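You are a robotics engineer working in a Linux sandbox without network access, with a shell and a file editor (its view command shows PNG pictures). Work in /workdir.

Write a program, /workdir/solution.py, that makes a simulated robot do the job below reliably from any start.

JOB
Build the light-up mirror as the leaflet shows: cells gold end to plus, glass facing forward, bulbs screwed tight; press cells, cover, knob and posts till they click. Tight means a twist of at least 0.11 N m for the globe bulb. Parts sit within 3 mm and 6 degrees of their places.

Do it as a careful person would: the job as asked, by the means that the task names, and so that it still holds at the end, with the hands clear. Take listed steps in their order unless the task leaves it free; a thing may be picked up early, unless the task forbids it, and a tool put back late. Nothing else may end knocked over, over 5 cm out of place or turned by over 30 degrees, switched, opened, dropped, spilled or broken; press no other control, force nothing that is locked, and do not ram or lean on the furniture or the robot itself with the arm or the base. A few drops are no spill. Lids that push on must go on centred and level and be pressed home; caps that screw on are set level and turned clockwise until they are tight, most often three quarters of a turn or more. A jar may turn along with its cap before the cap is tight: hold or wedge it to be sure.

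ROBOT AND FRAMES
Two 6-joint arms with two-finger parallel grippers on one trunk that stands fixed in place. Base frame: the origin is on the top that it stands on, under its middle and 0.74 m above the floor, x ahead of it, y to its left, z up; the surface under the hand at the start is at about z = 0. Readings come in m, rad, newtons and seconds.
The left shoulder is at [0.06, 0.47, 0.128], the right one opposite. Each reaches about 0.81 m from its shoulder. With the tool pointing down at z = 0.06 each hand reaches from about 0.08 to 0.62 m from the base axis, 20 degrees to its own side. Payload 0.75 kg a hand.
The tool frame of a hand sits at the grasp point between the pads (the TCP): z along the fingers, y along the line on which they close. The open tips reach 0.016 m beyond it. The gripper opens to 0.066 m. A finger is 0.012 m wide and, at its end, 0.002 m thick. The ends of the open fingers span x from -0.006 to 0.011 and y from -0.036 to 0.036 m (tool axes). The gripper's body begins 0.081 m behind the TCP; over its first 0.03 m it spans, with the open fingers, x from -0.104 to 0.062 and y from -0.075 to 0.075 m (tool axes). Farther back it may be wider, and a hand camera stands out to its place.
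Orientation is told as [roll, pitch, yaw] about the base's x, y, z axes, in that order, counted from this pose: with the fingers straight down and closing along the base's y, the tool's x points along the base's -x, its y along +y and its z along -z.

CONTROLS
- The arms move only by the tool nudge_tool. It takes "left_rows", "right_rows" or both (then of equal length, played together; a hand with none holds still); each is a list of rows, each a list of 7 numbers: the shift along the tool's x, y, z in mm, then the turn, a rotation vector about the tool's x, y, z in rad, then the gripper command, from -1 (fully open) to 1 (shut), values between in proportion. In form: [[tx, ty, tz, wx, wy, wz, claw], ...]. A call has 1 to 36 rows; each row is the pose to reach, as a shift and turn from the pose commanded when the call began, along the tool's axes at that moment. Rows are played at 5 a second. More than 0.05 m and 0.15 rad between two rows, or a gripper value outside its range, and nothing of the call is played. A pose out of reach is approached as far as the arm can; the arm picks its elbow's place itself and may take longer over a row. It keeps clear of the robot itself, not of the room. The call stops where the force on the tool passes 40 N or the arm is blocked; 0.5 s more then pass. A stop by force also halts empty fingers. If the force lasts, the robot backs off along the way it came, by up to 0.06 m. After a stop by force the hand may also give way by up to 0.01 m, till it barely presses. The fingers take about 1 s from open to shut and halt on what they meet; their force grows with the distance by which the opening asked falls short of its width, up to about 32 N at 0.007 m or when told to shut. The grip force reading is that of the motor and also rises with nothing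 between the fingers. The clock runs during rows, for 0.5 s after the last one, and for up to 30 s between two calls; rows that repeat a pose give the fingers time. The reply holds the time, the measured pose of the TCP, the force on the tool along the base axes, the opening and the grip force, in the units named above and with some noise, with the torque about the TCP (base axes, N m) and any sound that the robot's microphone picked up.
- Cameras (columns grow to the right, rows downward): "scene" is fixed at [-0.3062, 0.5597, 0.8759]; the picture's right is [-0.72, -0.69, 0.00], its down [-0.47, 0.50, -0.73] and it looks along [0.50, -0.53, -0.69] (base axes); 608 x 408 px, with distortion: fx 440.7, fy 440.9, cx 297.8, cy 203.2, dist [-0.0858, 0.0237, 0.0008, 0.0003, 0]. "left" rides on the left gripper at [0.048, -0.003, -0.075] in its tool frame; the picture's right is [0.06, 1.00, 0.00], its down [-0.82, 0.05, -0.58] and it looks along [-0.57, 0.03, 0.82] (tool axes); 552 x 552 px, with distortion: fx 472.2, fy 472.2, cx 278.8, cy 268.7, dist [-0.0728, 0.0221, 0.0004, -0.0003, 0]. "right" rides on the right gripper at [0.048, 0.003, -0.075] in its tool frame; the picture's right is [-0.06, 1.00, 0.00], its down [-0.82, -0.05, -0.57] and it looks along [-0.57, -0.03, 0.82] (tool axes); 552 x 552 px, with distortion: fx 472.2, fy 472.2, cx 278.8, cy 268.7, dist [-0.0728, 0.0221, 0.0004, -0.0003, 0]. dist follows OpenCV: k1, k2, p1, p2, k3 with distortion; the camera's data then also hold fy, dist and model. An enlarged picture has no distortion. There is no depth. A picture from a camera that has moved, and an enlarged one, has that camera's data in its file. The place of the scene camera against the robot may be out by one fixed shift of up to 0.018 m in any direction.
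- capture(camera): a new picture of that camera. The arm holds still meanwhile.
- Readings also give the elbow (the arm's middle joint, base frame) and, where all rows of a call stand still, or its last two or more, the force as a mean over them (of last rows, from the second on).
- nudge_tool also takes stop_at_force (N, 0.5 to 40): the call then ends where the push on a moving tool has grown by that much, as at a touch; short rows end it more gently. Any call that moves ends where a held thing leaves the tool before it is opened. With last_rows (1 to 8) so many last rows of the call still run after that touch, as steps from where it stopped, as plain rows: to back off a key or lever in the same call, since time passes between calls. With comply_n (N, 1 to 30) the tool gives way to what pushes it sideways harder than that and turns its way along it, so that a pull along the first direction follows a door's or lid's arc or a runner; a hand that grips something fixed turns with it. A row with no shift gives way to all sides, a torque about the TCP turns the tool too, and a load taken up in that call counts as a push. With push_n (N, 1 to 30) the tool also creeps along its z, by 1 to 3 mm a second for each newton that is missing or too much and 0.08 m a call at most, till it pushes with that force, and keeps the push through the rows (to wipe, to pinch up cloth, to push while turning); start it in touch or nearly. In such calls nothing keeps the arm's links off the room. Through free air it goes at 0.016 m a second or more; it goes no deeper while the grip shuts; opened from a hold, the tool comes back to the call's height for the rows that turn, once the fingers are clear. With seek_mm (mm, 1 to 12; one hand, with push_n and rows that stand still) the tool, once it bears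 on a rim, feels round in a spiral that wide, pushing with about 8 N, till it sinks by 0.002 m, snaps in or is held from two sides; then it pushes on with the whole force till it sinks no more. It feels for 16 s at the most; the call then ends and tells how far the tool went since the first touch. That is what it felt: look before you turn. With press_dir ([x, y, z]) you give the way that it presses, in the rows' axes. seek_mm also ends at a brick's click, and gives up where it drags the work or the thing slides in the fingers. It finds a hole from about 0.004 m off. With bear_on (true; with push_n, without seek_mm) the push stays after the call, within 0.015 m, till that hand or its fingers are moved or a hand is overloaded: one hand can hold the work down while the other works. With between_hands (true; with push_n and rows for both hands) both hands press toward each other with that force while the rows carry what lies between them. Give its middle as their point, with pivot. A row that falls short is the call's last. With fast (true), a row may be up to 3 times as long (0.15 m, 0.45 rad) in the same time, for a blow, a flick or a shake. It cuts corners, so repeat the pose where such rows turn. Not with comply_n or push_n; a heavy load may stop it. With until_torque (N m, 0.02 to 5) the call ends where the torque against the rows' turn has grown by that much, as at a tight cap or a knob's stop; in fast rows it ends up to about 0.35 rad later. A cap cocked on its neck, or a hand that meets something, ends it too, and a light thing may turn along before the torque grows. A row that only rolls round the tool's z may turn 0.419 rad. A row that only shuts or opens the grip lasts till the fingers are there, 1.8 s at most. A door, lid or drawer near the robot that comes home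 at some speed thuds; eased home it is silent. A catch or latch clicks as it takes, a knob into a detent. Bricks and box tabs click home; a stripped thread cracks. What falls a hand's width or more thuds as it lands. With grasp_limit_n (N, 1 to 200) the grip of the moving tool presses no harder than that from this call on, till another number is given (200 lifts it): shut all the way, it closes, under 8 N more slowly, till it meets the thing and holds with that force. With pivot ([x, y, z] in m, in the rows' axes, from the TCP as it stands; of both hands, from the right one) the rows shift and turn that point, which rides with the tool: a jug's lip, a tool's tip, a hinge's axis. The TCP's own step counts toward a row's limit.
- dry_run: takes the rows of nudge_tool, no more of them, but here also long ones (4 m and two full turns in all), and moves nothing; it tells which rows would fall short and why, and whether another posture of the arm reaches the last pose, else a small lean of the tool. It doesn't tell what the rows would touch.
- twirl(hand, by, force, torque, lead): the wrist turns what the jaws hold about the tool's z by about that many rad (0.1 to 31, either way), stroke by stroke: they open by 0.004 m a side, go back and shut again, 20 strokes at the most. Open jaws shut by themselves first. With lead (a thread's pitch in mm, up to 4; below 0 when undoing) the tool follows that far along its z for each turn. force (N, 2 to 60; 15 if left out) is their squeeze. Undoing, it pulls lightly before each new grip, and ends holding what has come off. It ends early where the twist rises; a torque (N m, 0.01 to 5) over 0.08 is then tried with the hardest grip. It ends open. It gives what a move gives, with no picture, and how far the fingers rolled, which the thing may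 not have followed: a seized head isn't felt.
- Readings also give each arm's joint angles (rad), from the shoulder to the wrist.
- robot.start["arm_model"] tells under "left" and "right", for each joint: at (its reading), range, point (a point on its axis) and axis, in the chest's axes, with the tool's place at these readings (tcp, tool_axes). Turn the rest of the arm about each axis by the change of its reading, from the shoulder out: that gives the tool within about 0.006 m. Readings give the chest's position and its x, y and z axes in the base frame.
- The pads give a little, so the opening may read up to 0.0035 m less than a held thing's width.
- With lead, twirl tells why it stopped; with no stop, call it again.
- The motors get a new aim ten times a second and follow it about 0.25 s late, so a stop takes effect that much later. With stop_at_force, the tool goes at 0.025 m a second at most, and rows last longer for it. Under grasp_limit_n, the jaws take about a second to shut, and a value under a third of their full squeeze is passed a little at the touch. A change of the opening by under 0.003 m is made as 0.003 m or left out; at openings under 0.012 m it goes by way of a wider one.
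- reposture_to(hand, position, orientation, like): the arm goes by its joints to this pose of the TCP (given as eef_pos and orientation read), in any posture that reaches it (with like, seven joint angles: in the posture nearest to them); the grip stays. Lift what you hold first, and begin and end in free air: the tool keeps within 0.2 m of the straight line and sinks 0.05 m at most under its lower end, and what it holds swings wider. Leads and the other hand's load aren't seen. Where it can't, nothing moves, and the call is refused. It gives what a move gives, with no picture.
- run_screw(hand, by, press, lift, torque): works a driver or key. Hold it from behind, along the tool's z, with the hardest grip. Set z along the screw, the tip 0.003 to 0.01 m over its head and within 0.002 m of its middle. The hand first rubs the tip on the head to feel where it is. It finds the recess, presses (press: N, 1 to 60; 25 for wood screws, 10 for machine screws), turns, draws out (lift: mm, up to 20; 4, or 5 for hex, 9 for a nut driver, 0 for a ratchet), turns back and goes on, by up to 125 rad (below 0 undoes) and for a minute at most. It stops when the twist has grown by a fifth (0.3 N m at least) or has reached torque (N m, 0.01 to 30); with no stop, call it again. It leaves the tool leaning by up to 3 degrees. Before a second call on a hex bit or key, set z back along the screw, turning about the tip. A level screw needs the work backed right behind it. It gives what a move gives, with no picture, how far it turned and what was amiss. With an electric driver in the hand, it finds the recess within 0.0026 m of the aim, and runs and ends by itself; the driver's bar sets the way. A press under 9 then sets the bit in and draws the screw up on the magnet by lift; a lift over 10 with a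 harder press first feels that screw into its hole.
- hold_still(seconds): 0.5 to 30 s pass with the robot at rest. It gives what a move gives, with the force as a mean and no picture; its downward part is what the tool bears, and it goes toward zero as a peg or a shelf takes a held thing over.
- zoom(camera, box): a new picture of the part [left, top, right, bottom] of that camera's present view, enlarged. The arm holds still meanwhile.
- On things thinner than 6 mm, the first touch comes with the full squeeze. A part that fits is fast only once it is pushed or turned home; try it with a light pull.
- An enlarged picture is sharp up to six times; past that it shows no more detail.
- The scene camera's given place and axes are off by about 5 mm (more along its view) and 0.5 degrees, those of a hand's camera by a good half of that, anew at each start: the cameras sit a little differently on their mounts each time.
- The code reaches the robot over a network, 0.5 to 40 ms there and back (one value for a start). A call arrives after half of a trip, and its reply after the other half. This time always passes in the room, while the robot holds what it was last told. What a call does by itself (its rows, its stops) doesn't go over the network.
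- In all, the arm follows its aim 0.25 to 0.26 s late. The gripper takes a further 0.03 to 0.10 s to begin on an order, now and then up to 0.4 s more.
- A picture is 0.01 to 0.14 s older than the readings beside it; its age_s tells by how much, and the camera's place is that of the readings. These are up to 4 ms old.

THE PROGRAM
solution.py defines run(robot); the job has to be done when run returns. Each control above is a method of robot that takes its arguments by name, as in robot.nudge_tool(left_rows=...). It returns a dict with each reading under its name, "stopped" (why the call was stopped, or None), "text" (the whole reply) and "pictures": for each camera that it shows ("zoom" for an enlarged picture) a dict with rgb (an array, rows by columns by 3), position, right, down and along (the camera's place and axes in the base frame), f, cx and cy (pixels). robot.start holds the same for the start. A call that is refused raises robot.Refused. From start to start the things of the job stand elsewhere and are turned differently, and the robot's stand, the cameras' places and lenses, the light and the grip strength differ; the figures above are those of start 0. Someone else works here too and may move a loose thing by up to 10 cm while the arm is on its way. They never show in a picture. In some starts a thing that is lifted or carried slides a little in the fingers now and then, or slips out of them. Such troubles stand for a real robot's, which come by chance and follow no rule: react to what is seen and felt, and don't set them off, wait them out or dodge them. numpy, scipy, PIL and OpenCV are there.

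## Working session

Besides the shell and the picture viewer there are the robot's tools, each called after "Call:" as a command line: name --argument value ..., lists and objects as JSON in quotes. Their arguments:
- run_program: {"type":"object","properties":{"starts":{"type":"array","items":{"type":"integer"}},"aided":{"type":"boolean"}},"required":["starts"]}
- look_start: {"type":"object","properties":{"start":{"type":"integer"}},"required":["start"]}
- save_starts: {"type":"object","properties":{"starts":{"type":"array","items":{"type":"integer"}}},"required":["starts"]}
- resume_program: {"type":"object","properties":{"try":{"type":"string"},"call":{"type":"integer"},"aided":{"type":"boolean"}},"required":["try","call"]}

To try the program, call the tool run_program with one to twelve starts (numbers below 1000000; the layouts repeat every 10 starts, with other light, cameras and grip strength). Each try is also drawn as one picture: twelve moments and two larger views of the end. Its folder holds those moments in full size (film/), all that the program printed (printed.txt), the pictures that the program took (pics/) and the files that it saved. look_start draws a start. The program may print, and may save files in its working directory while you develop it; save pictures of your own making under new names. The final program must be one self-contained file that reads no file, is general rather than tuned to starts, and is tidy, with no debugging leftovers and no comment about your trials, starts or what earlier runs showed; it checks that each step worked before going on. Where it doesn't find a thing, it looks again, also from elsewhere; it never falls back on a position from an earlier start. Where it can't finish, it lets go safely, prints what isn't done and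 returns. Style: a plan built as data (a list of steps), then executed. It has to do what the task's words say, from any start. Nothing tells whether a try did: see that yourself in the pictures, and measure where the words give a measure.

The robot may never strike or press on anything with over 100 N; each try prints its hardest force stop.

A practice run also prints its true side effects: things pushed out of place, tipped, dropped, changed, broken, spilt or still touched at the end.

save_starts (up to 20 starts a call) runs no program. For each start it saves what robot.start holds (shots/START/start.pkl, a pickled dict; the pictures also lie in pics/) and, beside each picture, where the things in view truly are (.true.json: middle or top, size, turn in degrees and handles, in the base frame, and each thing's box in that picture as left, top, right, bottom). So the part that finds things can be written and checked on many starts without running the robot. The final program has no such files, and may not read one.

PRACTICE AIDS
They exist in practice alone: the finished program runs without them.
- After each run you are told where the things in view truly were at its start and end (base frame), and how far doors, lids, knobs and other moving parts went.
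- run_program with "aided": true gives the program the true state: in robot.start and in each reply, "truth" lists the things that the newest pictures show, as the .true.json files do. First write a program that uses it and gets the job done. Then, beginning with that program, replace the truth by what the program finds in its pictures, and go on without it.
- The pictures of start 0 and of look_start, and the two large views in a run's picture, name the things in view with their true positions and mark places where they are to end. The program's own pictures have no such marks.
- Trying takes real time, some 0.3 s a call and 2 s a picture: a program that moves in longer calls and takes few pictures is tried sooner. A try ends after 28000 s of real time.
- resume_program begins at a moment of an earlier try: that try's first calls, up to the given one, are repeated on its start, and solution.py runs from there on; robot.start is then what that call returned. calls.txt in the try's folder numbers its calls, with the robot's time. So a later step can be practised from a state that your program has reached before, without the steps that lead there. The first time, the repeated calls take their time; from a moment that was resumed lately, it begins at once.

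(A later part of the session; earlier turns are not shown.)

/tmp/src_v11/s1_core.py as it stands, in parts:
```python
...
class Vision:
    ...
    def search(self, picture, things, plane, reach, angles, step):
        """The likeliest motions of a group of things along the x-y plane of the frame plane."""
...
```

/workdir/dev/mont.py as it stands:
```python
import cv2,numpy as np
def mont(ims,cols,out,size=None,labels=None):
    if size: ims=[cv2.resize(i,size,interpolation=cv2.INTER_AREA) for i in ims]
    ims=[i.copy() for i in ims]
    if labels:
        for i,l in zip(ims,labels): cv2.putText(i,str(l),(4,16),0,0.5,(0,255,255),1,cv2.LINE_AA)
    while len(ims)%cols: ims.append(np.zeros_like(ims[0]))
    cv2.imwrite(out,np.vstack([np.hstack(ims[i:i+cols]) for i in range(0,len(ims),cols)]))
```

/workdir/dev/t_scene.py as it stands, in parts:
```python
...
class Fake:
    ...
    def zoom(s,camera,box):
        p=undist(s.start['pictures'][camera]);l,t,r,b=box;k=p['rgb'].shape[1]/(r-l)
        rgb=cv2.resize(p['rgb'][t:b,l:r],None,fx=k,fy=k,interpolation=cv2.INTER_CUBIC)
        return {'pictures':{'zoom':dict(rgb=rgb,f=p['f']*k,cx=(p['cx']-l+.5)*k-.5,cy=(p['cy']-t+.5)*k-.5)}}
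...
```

Call:
run_program --starts '[94,95,96,97,98,99,100,101,102,103,104,105]'

```text
start 94: the program ran to its end; ended at 1877 s after 1025 calls; force stops 0; side effects: none; picture: runs/038_start94/film.png
truly, at the start (base frame, m): mirror panel middle [0.146, 0.301, 0.066], turned -4.0 degrees; bulb rail middle [0.137, 0.177, 0.04], turned -4.0 degrees; round magnifier middle [0.141, 0.239, 0.055], turned -4.0 degrees; blue cell middle [0.169, -0.218, 0.031], turned -95.0 degrees; blue cell middle [0.162, -0.303, 0.031], turned -95.0 degrees; battery cover middle [0.094, -0.219, 0.033], turned -95.0 degrees; dimmer knob middle [0.087, -0.309, 0.031], turned -95.0 degrees; grooved post middle [0.057, 0.245, 0.084], turned -94.0 degrees; grooved post middle [0.226, 0.233, 0.084], turned -94.0 degrees; globe bulb middle [0.227, -0.225, 0.035], turned -95.0 degrees; globe bulb middle [0.22, -0.305, 0.035], turned -95.0 degrees; globe bulb middle [0.287, -0.23, 0.035], turned -95.0 degrees; globe bulb middle [0.28, -0.31, 0.035], turned -95.0 degrees; bulb holder middle [0.179, -0.262, 0.014], turned -95.0 degrees; mirror leaflet middle [0.435, -0.001, 0.133], turned -90.0 degrees; frame holder middle [0.141, 0.239, 0.012], turned -94.0 degrees
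truly, at the end (base frame, m): mirror panel middle [0.22, -0.001, 0.09], turned -90.0 degrees; bulb rail middle [0.221, -0.001, 0.166], turned -90.0 degrees; round magnifier middle [0.145, -0.092, 0.055], turned -90.0 degrees; battery cover middle [0.151, 0.062, 0.035], turned -90.0 degrees; dimmer knob middle [0.146, -0.03, 0.039], turned -90.0 degrees; grooved post middle [0.221, 0.1, 0.084], turned -90.0 degrees; grooved post middle [0.221, -0.1, 0.084], turned -90.0 degrees; globe bulb middle [0.221, 0.092, 0.194], turned -90.0 degrees; globe bulb middle [0.221, 0.03, 0.194], turned -89.0 degrees; globe bulb middle [0.22, -0.032, 0.194], turned -90.0 degrees; globe bulb middle [0.22, -0.094, 0.194], turned -89.0 degrees; bulb holder middle [0.175, -0.265, 0.014], turned -96.0 degrees; frame holder middle [0.141, 0.241, 0.012], turned -94.0 degrees
the mirror is built

start 95: the program ran to its end; ended at 1944 s after 1055 calls; force stops 0; side effects: none; picture: runs/038_start95/film.png
truly, at the start (base frame, m): mirror panel middle [0.155, 0.338, 0.066], turned 16.0 degrees; bulb rail middle [0.189, 0.219, 0.04], turned 16.0 degrees; round magnifier middle [0.172, 0.278, 0.055], turned 16.0 degrees; blue cell middle [0.16, -0.224, 0.031], turned -86.0 degrees; blue cell middle [0.167, -0.31, 0.031], turned -86.0 degrees; battery cover middle [0.086, -0.238, 0.033], turned -86.0 degrees; dimmer knob middle [0.093, -0.327, 0.031], turned -86.0 degrees; grooved post middle [0.09, 0.255, 0.084], turned -74.0 degrees; grooved post middle [0.254, 0.302, 0.084], turned -74.0 degrees; globe bulb middle [0.219, -0.222, 0.035], turned -86.0 degrees; globe bulb middle [0.225, -0.302, 0.035], turned -86.0 degrees; globe bulb middle [0.278, -0.218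, 0.035], turned -86.0 degrees; globe bulb middle [0.285, -0.298, 0.035], turned -86.0 degrees; mirror leaflet middle [0.439, -0.005, 0.133], turned -90.0 degrees; mirror plinth middle [0.176, 0.0, 0.021], turned -90.0 degrees; bulb holder middle [0.177, -0.266, 0.014], turned -86.0 degrees
truly, at the end (base frame, m): mirror panel middle [0.222, -0.003, 0.09], turned -91.0 degrees; bulb rail middle [0.222, -0.003, 0.166], turned -91.0 degrees; round magnifier middle [0.146, -0.093, 0.055], turned -90.0 degrees; battery cover middle [0.153, 0.06, 0.035], turned -91.0 degrees; dimmer knob middle [0.147, -0.032, 0.039], turned -91.0 degrees; grooved post middle [0.223, 0.097, 0.084], turned -91.0 degrees; grooved post middle [0.221, -0.103, 0.084], turned -91.0 degrees; globe bulb middle [0.223, 0.09, 0.194], turned -91.0 degrees; globe bulb middle [0.222, 0.028, 0.194], turned -91.0 degrees; globe bulb middle [0.221, -0.034, 0.194], turned -90.0 degrees; globe bulb middle [0.22, -0.096, 0.194], turned -91.0 degrees; frame holder middle [0.172, 0.279, 0.012], turned -74.0 degrees; bulb holder middle [0.172, -0.27, 0.014], turned -87.0 degrees
the mirror is built

start 96: the program ran to its end; ended at 1860 s after 1029 calls; force stops 0; side effects: none; picture: runs/038_start96/film.png
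truly, at the start (base frame, m): mirror panel middle [0.148, 0.334, 0.066], turned 20.0 degrees; bulb rail middle [0.189, 0.217, 0.04], turned 20.0 degrees; round magnifier middle [0.168, 0.275, 0.055], turned 20.0 degrees; blue cell middle [0.168, -0.198, 0.031], turned -94.0 degrees; blue cell middle [0.162, -0.284, 0.031], turned -94.0 degrees; battery cover middle [0.093, -0.201, 0.033], turned -94.0 degrees; grooved post middle [0.088, 0.247, 0.084], turned -70.0 degrees; grooved post middle [0.248, 0.304, 0.084], turned -70.0 degrees; globe bulb middle [0.226, -0.205, 0.035], turned -94.0 degrees; globe bulb middle [0.22, -0.285, 0.035], turned -94.0 degrees; globe bulb middle [0.286, -0.209, 0.035], turned -94.0 degrees; globe bulb middle [0.28, -0.289, 0.035], turned -94.0 degrees; bulb holder middle [0.178, -0.242, 0.014], turned -94.0 degrees; frame holder middle [0.168, 0.275, 0.012], turned -70.0 degrees
truly, at the end (base frame, m): mirror panel middle [0.222, -0.003, 0.09], turned -90.0 degrees; bulb rail middle [0.221, -0.002, 0.166], turned -91.0 degrees; round magnifier middle [0.145, -0.093, 0.055], turned -90.0 degrees; battery cover middle [0.152, 0.061, 0.035], turned -90.0 degrees; dimmer knob middle [0.146, -0.031, 0.039], turned -90.0 degrees; grooved post middle [0.222, 0.098, 0.084], turned -90.0 degrees; grooved post middle [0.221, -0.102, 0.084], turned -90.0 degrees; globe bulb middle [0.222, 0.091, 0.194], turned -91.0 degrees; globe bulb middle [0.222, 0.029, 0.194], turned -90.0 degrees; globe bulb middle [0.221, -0.033, 0.194], turned -90.0 degrees; globe bulb middle [0.22, -0.095, 0.194], turned -90.0 degrees; frame holder middle [0.168, 0.277, 0.012], turned -70.0 degrees; bulb holder middle [0.174, -0.246, 0.014], turned -95.0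 degrees
the mirror is built

start 97: the program ran to its end; ended at 2069 s after 1102 calls; force stops 0; side effects: none; picture: runs/038_start97/film.png
truly, at the start (base frame, m): mirror panel middle [0.17, 0.326, 0.066], turned 4.0 degrees; bulb rail middle [0.18, 0.202, 0.04], turned 4.0 degrees; round magnifier middle [0.175, 0.264, 0.055], turned 4.0 degrees; blue cell middle [0.165, -0.209, 0.031], turned -96.0 degrees; blue cell middle [0.156, -0.295, 0.031], turned -96.0 degrees; battery cover middle [0.09, -0.21, 0.033], turned -96.0 degrees; dimmer knob middle [0.081, -0.299, 0.031], turned -96.0 degrees; grooved post middle [0.09, 0.257, 0.084], turned -86.0 degrees; grooved post middle [0.26, 0.27, 0.084], turned -86.0 degrees; globe bulb middle [0.223, -0.218, 0.035], turned -96.0 degrees; globe bulb middle [0.215, -0.298, 0.035], turned -96.0 degrees; globe bulb middle [0.283, -0.225, 0.035], turned -96.0 degrees; globe bulb middle [0.274, -0.304, 0.035], turned -96.0 degrees; bulb holder middle [0.174, -0.254, 0.014], turned -96.0 degrees; frame holder middle [0.175, 0.264, 0.012], turned -86.0 degrees; mirror leaflet middle [0.443, 0.014, 0.133], turned -88.0 degrees
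truly, at the end (base frame, m): mirror panel middle [0.221, -0.001, 0.09], turned -90.0 degrees; bulb rail middle [0.221, -0.001, 0.166], turned -91.0 degrees; round magnifier middle [0.145, -0.092, 0.055], turned -91.0 degrees; battery cover middle [0.151, 0.062, 0.035], turned -90.0 degrees; dimmer knob middle [0.146, -0.03, 0.039], turned 147.0 degrees; grooved post middle [0.221, 0.099, 0.084], turned -90.0 degrees; grooved post middle [0.22, -0.101, 0.084], turned -90.0 degrees; globe bulb middle [0.222, 0.092, 0.194], turned -90.0 degrees; globe bulb middle [0.221, 0.03, 0.194], turned -90.0 degrees; globe bulb middle [0.221, -0.032, 0.194], turned -90.0 degrees; globe bulb middle [0.22, -0.094, 0.194], turned -90.0 degrees; frame holder middle [0.174, 0.266, 0.012], turned -86.0 degrees; bulb holder middle [0.172, -0.256, 0.014], turned -96.0 degrees; mirror leaflet middle [0.443, 0.014, 0.133], turned -88.0 degrees
knob: it is not as it was
the mirror is built

start 98: the program ran to its end; ended at 4431 s after 2200 calls; force stops 5, the hardest at 40 N; side effects: none; picture: runs/038_start98/film.png
truly, at the start (base frame, m): mirror panel middle [0.183, 0.333, 0.066], turned -2.0 degrees; bulb rail middle [0.178, 0.209, 0.04], turned -2.0 degrees; round magnifier middle [0.18, 0.271, 0.055], turned -2.0 degrees; blue cell middle [0.163, -0.231, 0.031], turned -89.0 degrees; blue cell middle [0.165, -0.317, 0.031], turned -89.0 degrees; battery cover middle [0.089, -0.24, 0.033], turned -89.0 degrees; dimmer knob middle [0.091, -0.33, 0.031], turned -89.0 degrees; grooved post middle [0.095, 0.274, 0.084], turned -92.0 degrees; grooved post middle [0.265, 0.268, 0.084], turned -92.0 degrees; globe bulb middle [0.222, -0.232, 0.035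], turned -89.0 degrees; globe bulb middle [0.224, -0.312, 0.035], turned -89.0 degrees; globe bulb middle [0.282, -0.231, 0.035], turned -89.0 degrees; globe bulb middle [0.284, -0.311, 0.035], turned -89.0 degrees; bulb holder middle [0.178, -0.273, 0.014], turned -89.0 degrees; frame holder middle [0.18, 0.271, 0.012], turned -92.0 degrees
truly, at the end (base frame, m): mirror panel middle [0.235, 0.007, 0.09], turned -86.0 degrees; bulb rail middle [0.236, 0.007, 0.166], turned -86.0 degrees; round magnifier middle [0.168, -0.09, 0.055], turned -86.0 degrees; battery cover middle [0.161, 0.064, 0.035], turned -86.0 degrees; dimmer knob middle [0.163, -0.028, 0.039], turned -86.0 degrees; grooved post middle [0.228, 0.107, 0.084], turned -86.0 degrees; grooved post middle [0.243, -0.092, 0.084], turned -86.0 degrees; globe bulb middle [0.229, 0.099, 0.194], turned -85.0 degrees; globe bulb middle [0.234, 0.038, 0.194], turned -86.0 degrees; globe bulb middle [0.238, -0.024, 0.194], turned -86.0 degrees; globe bulb middle [0.242, -0.086, 0.194], turned -85.0 degrees; frame holder middle [0.18, 0.274, 0.012], turned -92.0 degrees; bulb holder middle [0.175, -0.277, 0.014], turned -89.0 degrees
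cell: the right arm was stopped
post: the left arm was stopped
post: the left arm was stopped
post: the left arm was stopped
post: the left arm was stopped
mirror: the plinth is not where it was
mirror: it would not go in
mirror: it is not where it was
mirror: the left arm was stopped
mirror: the left arm cannot reach
the mirror is built

start 99: the program ran to its end; ended at 1797 s after 998 calls; force stops 0; side effects: none; picture: runs/038_start99/film.png
truly, at the start (base frame, m): mirror panel middle [0.158, 0.306, 0.066], turned -7.0 degrees; bulb rail middle [0.143, 0.183, 0.04], turned -7.0 degrees; round magnifier middle [0.151, 0.244, 0.055], turned -7.0 degrees; blue cell middle [0.168, -0.224, 0.031], turned -90.0 degrees; blue cell middle [0.168, -0.31, 0.031], turned -90.0 degrees; battery cover middle [0.094, -0.231, 0.033], turned -90.0 degrees; dimmer knob middle [0.093, -0.321, 0.031], turned -90.0 degrees; grooved post middle [0.066, 0.254, 0.084], turned -97.0 degrees; grooved post middle [0.235, 0.234, 0.084], turned -97.0 degrees; globe bulb middle [0.227, -0.227, 0.035], turned -90.0 degrees; globe bulb middle [0.226, -0.307, 0.035], turned -90.0 degrees; globe bulb middle [0.287, -0.228, 0.035], turned -90.0 degrees; globe bulb middle [0.286, -0.308, 0.035], turned -90.0 degrees; bulb holder middle [0.181, -0.267, 0.014], turned -90.0 degrees; frame holder middle [0.151, 0.244, 0.012], turned -97.0 degrees
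truly, at the end (base frame, m): mirror panel middle [0.22, -0.001, 0.09], turned -90.0 degrees; bulb rail middle [0.221, 0.0, 0.166], turned -90.0 degrees; round magnifier middle [0.146, -0.091, 0.055], turned -90.0 degrees; battery cover middle [0.151, 0.062, 0.035], turned -90.0 degrees; dimmer knob middle [0.146, -0.03, 0.039], turned -90.0 degrees; grooved post middle [0.221, 0.1, 0.084], turned -90.0 degrees; grooved post middle [0.221, -0.1, 0.084], turned -90.0 degrees; globe bulb middle [0.222, 0.093, 0.194], turned -90.0 degrees; globe bulb middle [0.221, 0.031, 0.194], turned -90.0 degrees; globe bulb middle [0.221, -0.031, 0.194], turned -90.0 degrees; globe bulb middle [0.22, -0.093, 0.194], turned -91.0 degrees; bulb holder middle [0.179, -0.271, 0.014], turned -91.0 degrees; frame holder middle [0.15, 0.245, 0.012], turned -97.0 degrees
the mirror is built

start 100: the program ran to its end; ended at 1901 s after 1045 calls; force stops 0; side effects: none; picture: runs/038_start100/film.png
truly, at the start (base frame, m): mirror panel middle [0.176, 0.325, 0.066], turned -6.0 degrees; bulb rail middle [0.163, 0.202, 0.04], turned -6.0 degrees; round magnifier middle [0.17, 0.264, 0.055], turned -6.0 degrees; blue cell middle [0.153, -0.197, 0.031], turned -90.0 degrees; blue cell middle [0.153, -0.283, 0.031], turned -90.0 degrees; battery cover middle [0.079, -0.205, 0.033], turned -90.0 degrees; dimmer knob middle [0.079, -0.295, 0.031], turned -90.0 degrees; grooved post middle [0.085, 0.272, 0.084], turned -96.0 degrees; grooved post middle [0.254, 0.255, 0.084], turned -96.0 degrees; globe bulb middle [0.212, -0.2, 0.035], turned -90.0 degrees; globe bulb middle [0.212, -0.28, 0.035], turned -90.0 degrees; globe bulb middle [0.272, -0.2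, 0.035], turned -90.0 degrees; globe bulb middle [0.272, -0.28, 0.035], turned -90.0 degrees; frame holder middle [0.17, 0.264, 0.012], turned -96.0 degrees; bulb holder middle [0.167, -0.24, 0.014], turned -90.0 degrees
truly, at the end (base frame, m): mirror panel middle [0.221, -0.002, 0.09], turned -90.0 degrees; bulb rail middle [0.221, -0.001, 0.166], turned -90.0 degrees; round magnifier middle [0.146, -0.093, 0.055], turned -90.0 degrees; battery cover middle [0.15, 0.061, 0.035], turned -90.0 degrees; dimmer knob middle [0.146, -0.031, 0.039], turned -90.0 degrees; grooved post middle [0.22, 0.099, 0.084], turned -89.0 degrees; grooved post middle [0.221, -0.101, 0.084], turned -90.0 degrees; globe bulb middle [0.221, 0.092, 0.194], turned -90.0 degrees; globe bulb middle [0.221, 0.03, 0.194], turned -89.0 degrees; globe bulb middle [0.221, -0.032, 0.194], turned -90.0 degrees; globe bulb middle [0.22, -0.094, 0.194], turned -90.0 degrees; frame holder middle [0.169, 0.265, 0.012], turned -96.0 degrees; bulb holder middle [0.162, -0.245, 0.014], turned -91.0 degrees; mirror leaflet middle [0.434, 0.016, 0.133], turned -93.0 degrees
the mirror is built

start 101: the program ran to its end; ended at 1922 s after 1062 calls; force stops 0; side effects: none; picture: runs/038_start101/film.png
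truly, at the start (base frame, m): mirror panel middle [0.161, 0.341, 0.066], turned 13.0 degrees; bulb rail middle [0.189, 0.22, 0.04], turned 13.0 degrees; round magnifier middle [0.175, 0.28, 0.055], turned 13.0 degrees; blue cell middle [0.158, -0.219, 0.031], turned -92.0 degrees; blue cell middle [0.154, -0.305, 0.031], turned -92.0 degrees; battery cover middle [0.083, -0.223, 0.033], turned -92.0 degrees; dimmer knob middle [0.079, -0.313, 0.031], turned -92.0 degrees; grooved post middle [0.092, 0.261, 0.084], turned -77.0 degrees; grooved post middle [0.258, 0.299, 0.084], turned -77.0 degrees; globe bulb middle [0.216, -0.224, 0.035], turned -92.0 degrees; globe bulb middle [0.213, -0.304, 0.035], turned -92.0 degrees; globe bulb middle [0.276, -0.227, 0.035], turned -92.0 degrees; globe bulb middle [0.273, -0.307, 0.035], turned -92.0 degrees; frame holder middle [0.175, 0.28, 0.012], turned -77.0 degrees; bulb holder middle [0.169, -0.262, 0.014], turned -92.0 degrees
truly, at the end (base frame, m): mirror panel middle [0.221, -0.002, 0.09], turned -90.0 degrees; bulb rail middle [0.221, -0.002, 0.166], turned -91.0 degrees; round magnifier middle [0.145, -0.093, 0.055], turned -90.0 degrees; battery cover middle [0.151, 0.061, 0.035], turned -91.0 degrees; dimmer knob middle [0.146, -0.031, 0.039], turned -91.0 degrees; grooved post middle [0.222, 0.099, 0.084], turned -90.0 degrees; grooved post middle [0.22, -0.101, 0.084], turned -90.0 degrees; globe bulb middle [0.222, 0.091, 0.194], turned -91.0 degrees; globe bulb middle [0.222, 0.029, 0.194], turned -90.0 degrees; globe bulb middle [0.221, -0.033, 0.194], turned -90.0 degrees; globe bulb middle [0.22, -0.095, 0.194], turned -105.0 degrees; frame holder middle [0.175, 0.281, 0.012], turned -77.0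 degrees; bulb holder middle [0.167, -0.265, 0.014], turned -93.0 degrees
the mirror is built

start 102: the program ran to its end; ended at 1869 s after 1029 calls; force stops 0; side effects: none; picture: runs/038_start102/film.png
truly, at the start (base frame, m): mirror panel middle [0.184, 0.314, 0.066], turned -6.0 degrees; bulb rail middle [0.171, 0.19, 0.04], turned -6.0 degrees; round magnifier middle [0.178, 0.252, 0.055], turned -6.0 degrees; blue cell middle [0.166, -0.229, 0.031], turned -90.0 degrees; blue cell middle [0.165, -0.315, 0.031], turned -90.0 degrees; battery cover middle [0.091, -0.237, 0.033], turned -90.0 degrees; dimmer knob middle [0.091, -0.327, 0.031], turned -90.0 degrees; grooved post middle [0.093, 0.261, 0.084], turned -96.0 degrees; grooved post middle [0.262, 0.243, 0.084], turned -96.0 degrees; globe bulb middle [0.224, -0.233, 0.035], turned -90.0 degrees; globe bulb middle [0.224, -0.313, 0.035], turned -90.0 degrees; globe bulb middle [0.284, -0.233, 0.035], turned -90.0 degrees; globe bulb middle [0.284, -0.313, 0.035], turned -90.0 degrees; bulb holder middle [0.179, -0.272, 0.014], turned -90.0 degrees; frame holder middle [0.178, 0.252, 0.012], turned -96.0 degrees
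truly, at the end (base frame, m): mirror panel middle [0.221, -0.002, 0.09], turned -90.0 degrees; bulb rail middle [0.221, -0.002, 0.166], turned -91.0 degrees; round magnifier middle [0.145, -0.093, 0.055], turned -90.0 degrees; battery cover middle [0.151, 0.061, 0.035], turned -90.0 degrees; dimmer knob middle [0.146, -0.031, 0.039], turned -90.0 degrees; grooved post middle [0.221, 0.099, 0.084], turned -90.0 degrees; grooved post middle [0.22, -0.101, 0.084], turned -91.0 degrees; globe bulb middle [0.222, 0.091, 0.194], turned -91.0 degrees; globe bulb middle [0.221, 0.029, 0.194], turned -91.0 degrees; globe bulb middle [0.22, -0.033, 0.194], turned -90.0 degrees; globe bulb middle [0.22, -0.095, 0.194], turned -90.0 degrees; bulb holder middle [0.178, -0.274, 0.014], turned -91.0 degrees; frame holder middle [0.177, 0.253, 0.012], turned -96.0 degrees
the mirror is built

start 103: the program ran to its end; ended at 1921 s after 1025 calls; force stops 0; side effects: none; picture: runs/038_start103/film.png
truly, at the start (base frame, m): mirror panel middle [0.147, 0.311, 0.066], turned 2.0 degrees; bulb rail middle [0.151, 0.187, 0.04], turned 2.0 degrees; round magnifier middle [0.149, 0.249, 0.055], turned 2.0 degrees; blue cell middle [0.163, -0.211, 0.031], turned -96.0 degrees; blue cell middle [0.154, -0.297, 0.031], turned -96.0 degrees; battery cover middle [0.088, -0.212, 0.033], turned -96.0 degrees; dimmer knob middle [0.078, -0.301, 0.031], turned -96.0 degrees; grooved post middle [0.064, 0.246, 0.084], turned -88.0 degrees; grooved post middle [0.234, 0.251, 0.084], turned -88.0 degrees; globe bulb middle [0.22, -0.22, 0.035], turned -96.0 degrees; globe bulb middle [0.212, -0.3, 0.035], turned -96.0 degrees; globe bulb middle [0.28,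 -0.227, 0.035], turned -96.0 degrees; globe bulb middle [0.272, -0.306, 0.035], turned -96.0 degrees; bulb holder middle [0.172, -0.256, 0.014], turned -96.0 degrees; frame holder middle [0.149, 0.249, 0.012], turned -88.0 degrees
truly, at the end (base frame, m): mirror panel middle [0.22, -0.002, 0.09], turned -90.0 degrees; bulb rail middle [0.221, -0.001, 0.166], turned -91.0 degrees; round magnifier middle [0.145, -0.092, 0.055], turned -90.0 degrees; battery cover middle [0.151, 0.062, 0.035], turned -90.0 degrees; dimmer knob middle [0.146, -0.03, 0.039], turned -90.0 degrees; grooved post middle [0.221, 0.099, 0.084], turned -90.0 degrees; grooved post middle [0.22, -0.101, 0.084], turned -90.0 degrees; globe bulb middle [0.222, 0.092, 0.194], turned -91.0 degrees; globe bulb middle [0.221, 0.03, 0.194], turned -90.0 degrees; globe bulb middle [0.22, -0.032, 0.194], turned -89.0 degrees; globe bulb middle [0.22, -0.094, 0.194], turned -89.0 degrees; bulb holder middle [0.17, -0.258, 0.014], turned -96.0 degrees; frame holder middle [0.149, 0.25, 0.012], turned -88.0 degrees
the mirror is built

start 104: the program ran to its end; ended at 1916 s after 1045 calls; force stops 0; side effects: none; picture: runs/038_start104/film.png
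truly, at the start (base frame, m): mirror panel middle [0.146, 0.301, 0.066], turned -4.0 degrees; bulb rail middle [0.137, 0.177, 0.04], turned -4.0 degrees; round magnifier middle [0.141, 0.239, 0.055], turned -4.0 degrees; blue cell middle [0.169, -0.218, 0.031], turned -95.0 degrees; blue cell middle [0.162, -0.303, 0.031], turned -95.0 degrees; battery cover middle [0.094, -0.219, 0.033], turned -95.0 degrees; dimmer knob middle [0.087, -0.309, 0.031], turned -95.0 degrees; grooved post middle [0.057, 0.245, 0.084], turned -94.0 degrees; grooved post middle [0.226, 0.233, 0.084], turned -94.0 degrees; globe bulb middle [0.227, -0.225, 0.035], turned -95.0 degrees; globe bulb middle [0.22, -0.305, 0.035], turned -95.0 degrees; globe bulb middle [0.287, -0.23, 0.035], turned -95.0 degrees; globe bulb middle [0.28, -0.31, 0.035], turned -95.0 degrees; bulb holder middle [0.179, -0.262, 0.014], turned -95.0 degrees; frame holder middle [0.141, 0.239, 0.012], turned -94.0 degrees
truly, at the end (base frame, m): mirror panel middle [0.221, -0.003, 0.09], turned -90.0 degrees; bulb rail middle [0.221, -0.002, 0.166], turned -91.0 degrees; round magnifier middle [0.145, -0.094, 0.055], turned -90.0 degrees; battery cover middle [0.151, 0.061, 0.035], turned -90.0 degrees; dimmer knob middle [0.146, -0.031, 0.039], turned -90.0 degrees; grooved post middle [0.222, 0.098, 0.084], turned -90.0 degrees; grooved post middle [0.22, -0.102, 0.084], turned -90.0 degrees; globe bulb middle [0.222, 0.091, 0.194], turned -91.0 degrees; globe bulb middle [0.221, 0.029, 0.194], turned -90.0 degrees; globe bulb middle [0.221, -0.033, 0.194], turned -105.0 degrees; globe bulb middle [0.22, -0.095, 0.194], turned -90.0 degrees; bulb holder middle [0.176, -0.266, 0.014], turned -96.0 degrees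; frame holder middle [0.141, 0.24, 0.012], turned -94.0 degrees
the mirror is built

start 105: the program ran to its end; ended at 1937 s after 1038 calls; force stops 0; side effects: none; picture: runs/038_start105/film.png
truly, at the start (base frame, m): mirror panel middle [0.155, 0.338, 0.066], turned 16.0 degrees; bulb rail middle [0.189, 0.219, 0.04], turned 16.0 degrees; round magnifier middle [0.172, 0.278, 0.055], turned 16.0 degrees; blue cell middle [0.16, -0.224, 0.031], turned -86.0 degrees; blue cell middle [0.167, -0.31, 0.031], turned -86.0 degrees; battery cover middle [0.086, -0.238, 0.033], turned -86.0 degrees; dimmer knob middle [0.093, -0.327, 0.031], turned -86.0 degrees; grooved post middle [0.09, 0.255, 0.084], turned -74.0 degrees; grooved post middle [0.254, 0.302, 0.084], turned -74.0 degrees; globe bulb middle [0.219, -0.222, 0.035], turned -86.0 degrees; globe bulb middle [0.225, -0.302, 0.035], turned -86.0 degrees; globe bulb middle [0.278, -0.218, 0.035], turned -86.0 degrees; globe bulb middle [0.285, -0.298, 0.035], turned -86.0 degrees; frame holder middle [0.172, 0.278, 0.012], turned -74.0 degrees; bulb holder middle [0.177, -0.266, 0.014], turned -86.0 degrees
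truly, at the end (base frame, m): mirror panel middle [0.222, -0.003, 0.09], turned -91.0 degrees; bulb rail middle [0.222, -0.002, 0.166], turned -91.0 degrees; round magnifier middle [0.145, -0.093, 0.055], turned -91.0 degrees; battery cover middle [0.152, 0.061, 0.035], turned -91.0 degrees; dimmer knob middle [0.146, -0.031, 0.039], turned -91.0 degrees; grooved post middle [0.223, 0.098, 0.084], turned -91.0 degrees; grooved post middle [0.221, -0.102, 0.084], turned -91.0 degrees; globe bulb middle [0.223, 0.091, 0.194], turned -91.0 degrees; globe bulb middle [0.222, 0.029, 0.194], turned -90.0 degrees; globe bulb middle [0.221, -0.033, 0.194], turned -90.0 degrees; globe bulb middle [0.221, -0.095, 0.194], turned -90.0 degrees; frame holder middle [0.171, 0.28, 0.012], turned -74.0 degrees; bulb holder middle [0.173, -0.271, 0.014], turned -87.0 degrees
the mirror is built
```

```bash
cd /workdir; ls runs/038_start98 | head; ls runs/038_start98/pics | wc -l; head -c 1500 runs/038_start98/calls.txt; echo; grep -n -i "stop\|snap\|thud\|reach" runs/038_start98/calls.txt | cut -c1-200 | head -50; cat /tmp/mont.py
```

```text
calls.txt
film
film.png
pics
printed.txt
solution.py
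1020
1 0.2 s zoom
2 20.9 s nudge_tool
3 21.9 s hold_still
4 21.9 s zoom
5 23.3 s nudge_tool
6 24.3 s hold_still
7 24.3 s zoom
8 25.5 s reposture_to
9 30.7 s nudge_tool
10 31.8 s hold_still
11 31.8 s zoom
12 36.2 s nudge_tool
13 37.2 s hold_still
14 37.3 s zoom
15 43.0 s nudge_tool
16 44.0 s hold_still
17 44.1 s zoom
18 48.4 s nudge_tool
19 49.4 s hold_still
20 49.4 s zoom
21 57.4 s nudge_tool
22 58.5 s hold_still
23 58.5 s zoom
24 65.8 s nudge_tool
25 66.8 s hold_still
26 66.8 s zoom
27 72.4 s nudge_tool
28 73.7 s nudge_tool
29 74.7 s hold_still
30 74.8 s zoom
31 76.1 s nudge_tool
32 77.1 s hold_still
33 77.2 s zoom
34 78.6 s reposture_to
35 83.6 s nudge_tool
36 84.6 s hold_still
37 84.6 s zoom
38 90.3 s nudge_tool
39 91.3 s hold_still
40 91.3 s zoom
41 97.0 s nudge_tool
42 98.1 s hold_still
43 98.1 s zoom
44 102.2 s nudge_tool
45 103.2 s hold_still
46 103.2 s zoom
47 107.8 s nudge_tool
48 108.8 s hold_still
49 108.9 s zoom
50 115.8 s nudge_tool
51 116.8 s hold_still
52 116.9 s zoom
53 122.6 s nudge_tool
54 123.5 s nudge_tool
55 126.5 s nudge_tool
56 127.5 s hold_still
57 127.5 s zoom
58 129.4 s nudge_tool
59 133.0 s nudge_tool
60 136.5 s nudge_tool
61 140.0 s nudge_tool
62 141.0 s hold_still
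63 141.1 s zoom
64 143.2 s nudge_tool
65 144.5 s nudge_tool
66 145.5 s nudge_tool
67 147.2 s nudge_tool
68 148.2 s hold_still
69 148.2 s zoom
70 154.0 s nudge_tool
71 155.0 s hold_still
72 155.0 s zoom
73 156.6 s hold_still
74 156.6 s zoom
75 162.2 s nudge_tool
76 163.2 s hold_still
77 163.2 
import sys,glob,cv2,numpy as np,re
run,lo,hi=sys.argv[1],int(sys.argv[2]),int(sys.argv[3]); size=int(sys.argv[4]) if len(sys.argv)>4 else 300
fs=sorted([(int(re.search(r'pics/(\d+)_',f).group(1)),f) for f in glob.glob(f'runs/{run}/pics/*.png')])
ims=[]
for n,f in fs:
    if lo<=n<=hi:
        im=cv2.imread(f); im=cv2.resize(im[::-1,::-1] if im.shape[0]==im.shape[1] else im,(size,size),interpolation=cv2.INTER_AREA).copy(); cv2.putText(im,str(n),(4,16),0,0.6,(0,255,255),2); ims.append(im)
c=max(1,1500//size)
while len(ims)%c: ims.append(ims[0]*0)
cv2.imwrite('m1.png',np.vstack([np.hstack(ims[i:i+c]) for i in range(0,len(ims),c)]))
```

View /workdir/runs/038_start98/film.png

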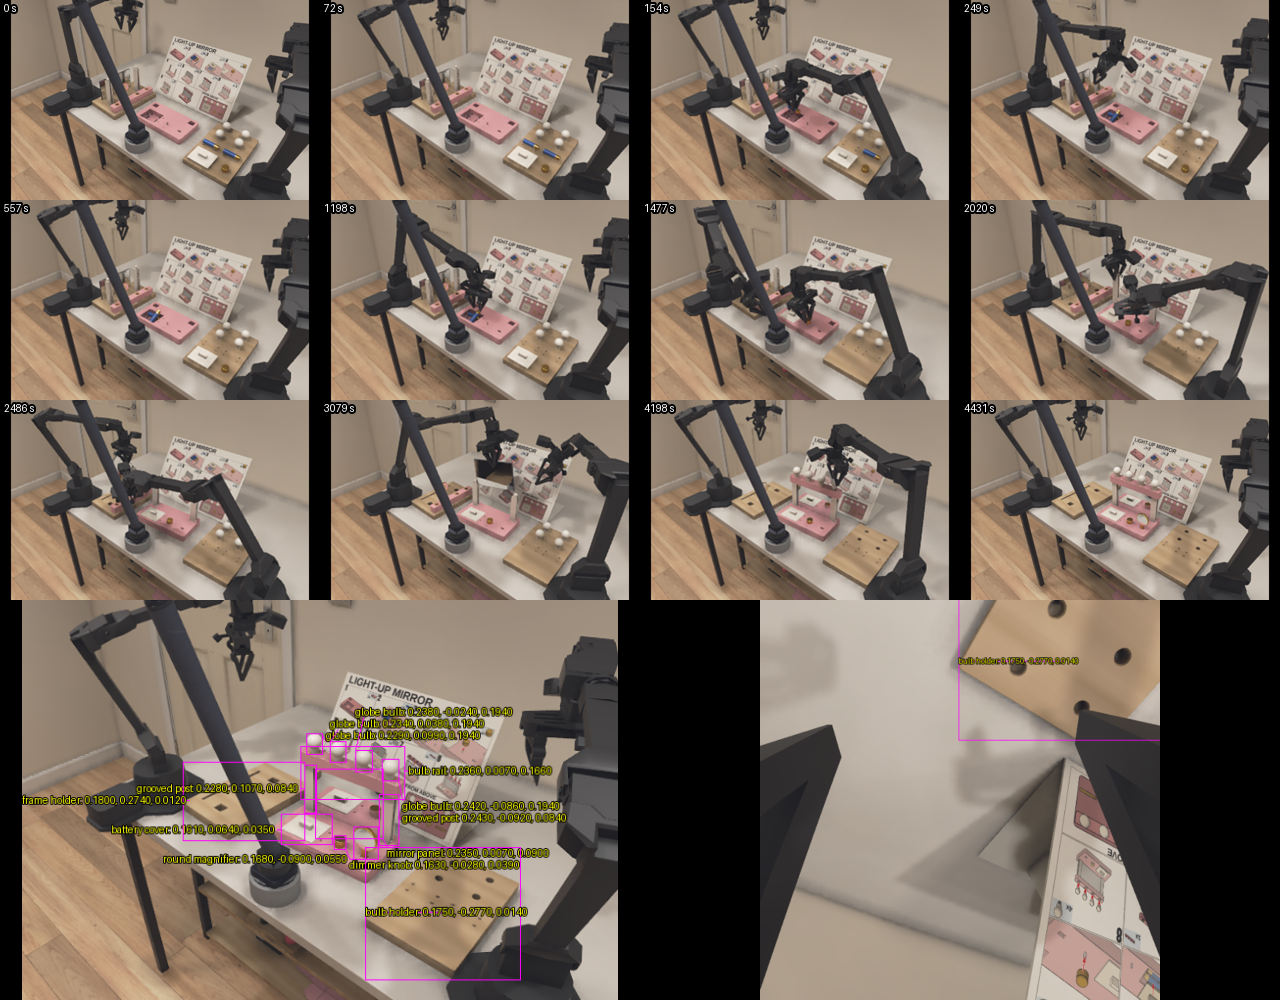

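```bash
cd /workdir; ls runs/038_start98/pics | head -6; cat runs/038_start98/pics/$(ls runs/038_start98/pics | grep json | sed -n 40p) | head -c 700; echo; grep -n reposture runs/038_start98/calls.txt | tr '\n' ';'; echo; awk '$4=="zoom"{n++} $4=="reposture_to"{print $1, $2, "pic", n}' runs/038_start98/calls.txt | tr '\n' ';'; cat runs/038_start98/printed.txt
```

```text
000_left.json
000_left.png
000_right.json
000_right.png
000_scene.json
000_scene.png
{"position": [0.0893, 0.0953, 0.1233], "right": [-0.8483, 0.5253, 0.0666], "down": [0.2521, 0.2901, 0.9232], "along": [0.4656, 0.8, -0.3786], "f": 1037.1, "cx": -75.1, "cy": -97.6, "age_s": 0.08}
8:8 25.5 s reposture_to;34:34 78.6 s reposture_to;123:123 239.8 s reposture_to;125:125 245.5 s reposture_to;581:581 1631.2 s reposture_to;587:587 1646.6 s reposture_to;608:608 1681.5 s reposture_to;613:613 1696.4 s reposture_to;634:634 1732.1 s reposture_to;639:639 1747.1 s reposture_to;659:659 1780.5 s reposture_to;664:664 1794.2 s reposture_to;1372:1372 2993.5 s reposture_to;1377:1377 3004.4 s reposture_to;1770:1770 3641.7 s reposture_to;1773:1773 3646.3 s reposture_to;1883:1883 3861.4 s reposture_to;1886:1886 3866.8 s reposture_to;2004:2004 4085.8 s reposture_to;2022:2022 4114.6 s reposture_to;2121:2121 4300.5 s reposture_to;2124:2124 4305.5 s reposture_to;
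8 25.5 pic 3;34 78.6 pic 11;123 239.8 pic 32;125 245.5 pic 32;581 1631.2 pic 150;587 1646.6 pic 151;608 1681.5 pic 157;613 1696.4 pic 158;634 1732.1 pic 164;639 1747.1 pic 165;659 1780.5 pic 171;664 1794.2 pic 172;1372 2993.5 pic 350;1377 3004.4 pic 351;1770 3641.7 pic 442;1773 3646.3 pic 442;1883 3861.4 pic 458;1886 3866.8 pic 458;2004 4085.8 pic 474;2022 4114.6 pic 479;2121 4300.5 pic 490;2124 4305.5 pic 490;cell: the right arm was stopped
post: the left arm was stopped
post: the left arm was stopped
post: the left arm was stopped
post: the left arm was stopped
mirror: the plinth is not where it was
mirror: it would not go in
mirror: it is not where it was
mirror: the left arm was stopped
mirror: the left arm cannot reach
the mirror is built
```

```bash
cd /workdir; ls runs/038_start98/pics | sed -n '7,12p'; sed -n '570,665p' runs/038_start98/calls.txt | awk '{printf "%s:%s:%s ", $1,$2,substr($4,1,1)}'; python /tmp/mont.py 038_start98 141 160 300
```

```text
001_zoom.json
001_zoom.png
005_zoom.json
005_zoom.png
008_zoom.json
008_zoom.png
570:1600.8:h 571:1600.8:z 572:1605.2:n 573:1608.7:n 574:1612.2:n 575:1615.7:n 576:1619.3:n 577:1622.8:n 578:1626.3:n 579:1629.4:n 580:1630.4:n 581:1631.2:r 582:1638.4:n 583:1639.4:h 584:1640.4:h 585:1640.4:z 586:1645.8:n 587:1646.6:r 588:1647.7:n 589:1648.8:h 590:1649.8:h 591:1649.8:z 592:1651.1:h 593:1651.1:z 594:1658.5:n 595:1659.5:h 596:1659.5:z 597:1661.0:h 598:1661.0:z 599:1664.9:n 600:1673.1:n 601:1673.8:n 602:1674.8:h 603:1674.8:z 604:1677.5:h 605:1677.5:z 606:1679.7:n 607:1680.7:n 608:1681.5:r 609:1688.7:n 610:1689.7:h 611:1689.8:z 612:1695.7:n 613:1696.4:r 614:1697.5:n 615:1698.6:h 616:1698.6:z 617:1699.9:h 618:1700.9:h 619:1700.9:z 620:1708.2:n 621:1709.2:h 622:1709.2:z 623:1710.5:h 624:1710.6:z 625:1714.3:n 626:1722.4:n 627:1723.1:n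 628:1724.1:h 629:1724.1:z 630:1726.9:h 631:1726.9:z 632:1730.2:n 633:1731.2:n 634:1732.1:r 635:1739.4:n 636:1740.4:h 637:1740.4:z 638:1746.3:n 639:1747.1:r 640:1748.2:n 641:1749.2:h 642:1749.3:z 643:1750.5:h 644:1750.5:z 645:1757.9:n 646:1759.0:h 647:1759.0:z 648:1760.4:h 649:1761.4:h 650:1761.4:z 651:1765.2:n 652:1772.7:n 653:1773.8:h 654:1774.8:h 655:1774.8:z 656:1775.6:z 657:1778.6:n 658:1779.5:n 659:1780.5:r 660:1787.2:n 661:1788.3:h 662:1788.3:z 663:1793.5:n 664:1794.2:r 665:1795.4:n 
```

View /workdir/m1.png

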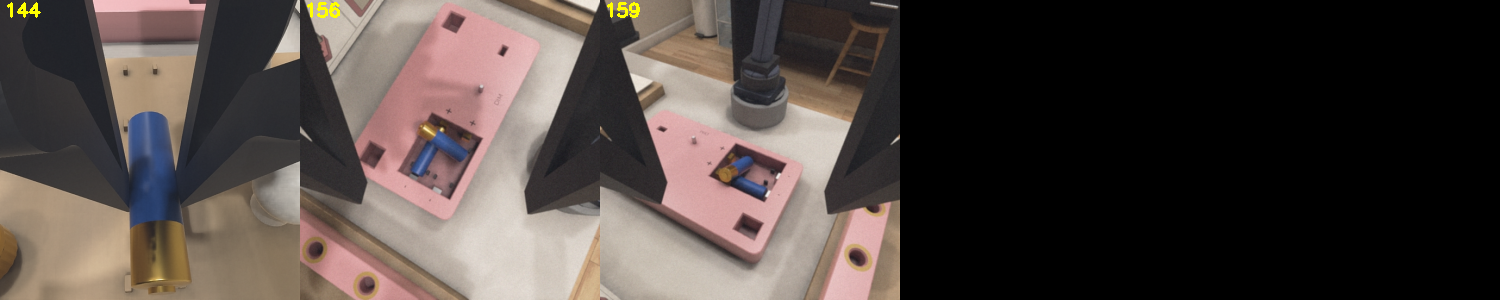

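```bash
cd /workdir; cat > /tmp/mont2.py <<'EOF'
import sys,glob,cv2,numpy as np,re
run,lo,hi=sys.argv[1],int(sys.argv[2]),int(sys.argv[3]); size=int(sys.argv[4]) if len(sys.argv)>4 else 300
fs=[f for _,f in sorted([(int(re.search(r'pics/(\d+)_',f).group(1)),f) for f in glob.glob(f'runs/{run}/pics/*zoom.png')])]
calls=[int(l.split()[0]) for l in open(f'runs/{run}/calls.txt') if l.split()[3]=='zoom']
assert len(fs)==len(calls),(len(fs),len(calls))
ims=[]
for n,f in zip(calls,fs):
    if lo<=n<=hi:
        im=cv2.imread(f); im=cv2.resize(im[::-1,::-1] if im.shape[0]==im.shape[1] else im,(size,size),interpolation=cv2.INTER_AREA).copy(); cv2.putText(im,str(n),(4,16),0,0.6,(0,255,255),2); ims.append(im)
c=max(1,1500//size)
while len(ims)%c: ims.append(ims[0]*0)
cv2.imwrite('m1.png',np.vstack([np.hstack(ims[i:i+c]) for i in range(0,len(ims),c)]))
EOF
python /tmp/mont2.py 038_start98 548 632 300; sed -n '540,570p' runs/038_start98/calls.txt | awk '{printf "%s:%s:%s ", $1,$2,substr($4,1,1)}'
```

```text
540:1545.0:n 541:1545.9:n 542:1548.5:n 543:1549.5:h 544:1549.5:z 545:1552.0:n 546:1555.5:n 547:1556.5:h 548:1556.5:z 549:1561.5:n 550:1562.8:n 551:1563.7:n 552:1565.7:n 553:1566.7:h 554:1566.7:z 555:1574.1:n 556:1575.1:h 557:1575.2:z 558:1576.5:h 559:1576.5:z 560:1583.3:n 561:1584.3:h 562:1585.3:h 563:1585.3:z 564:1586.6:h 565:1586.7:z 566:1590.4:n 567:1598.0:n 568:1599.0:h 569:1599.0:z 570:1600.8:h 
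```

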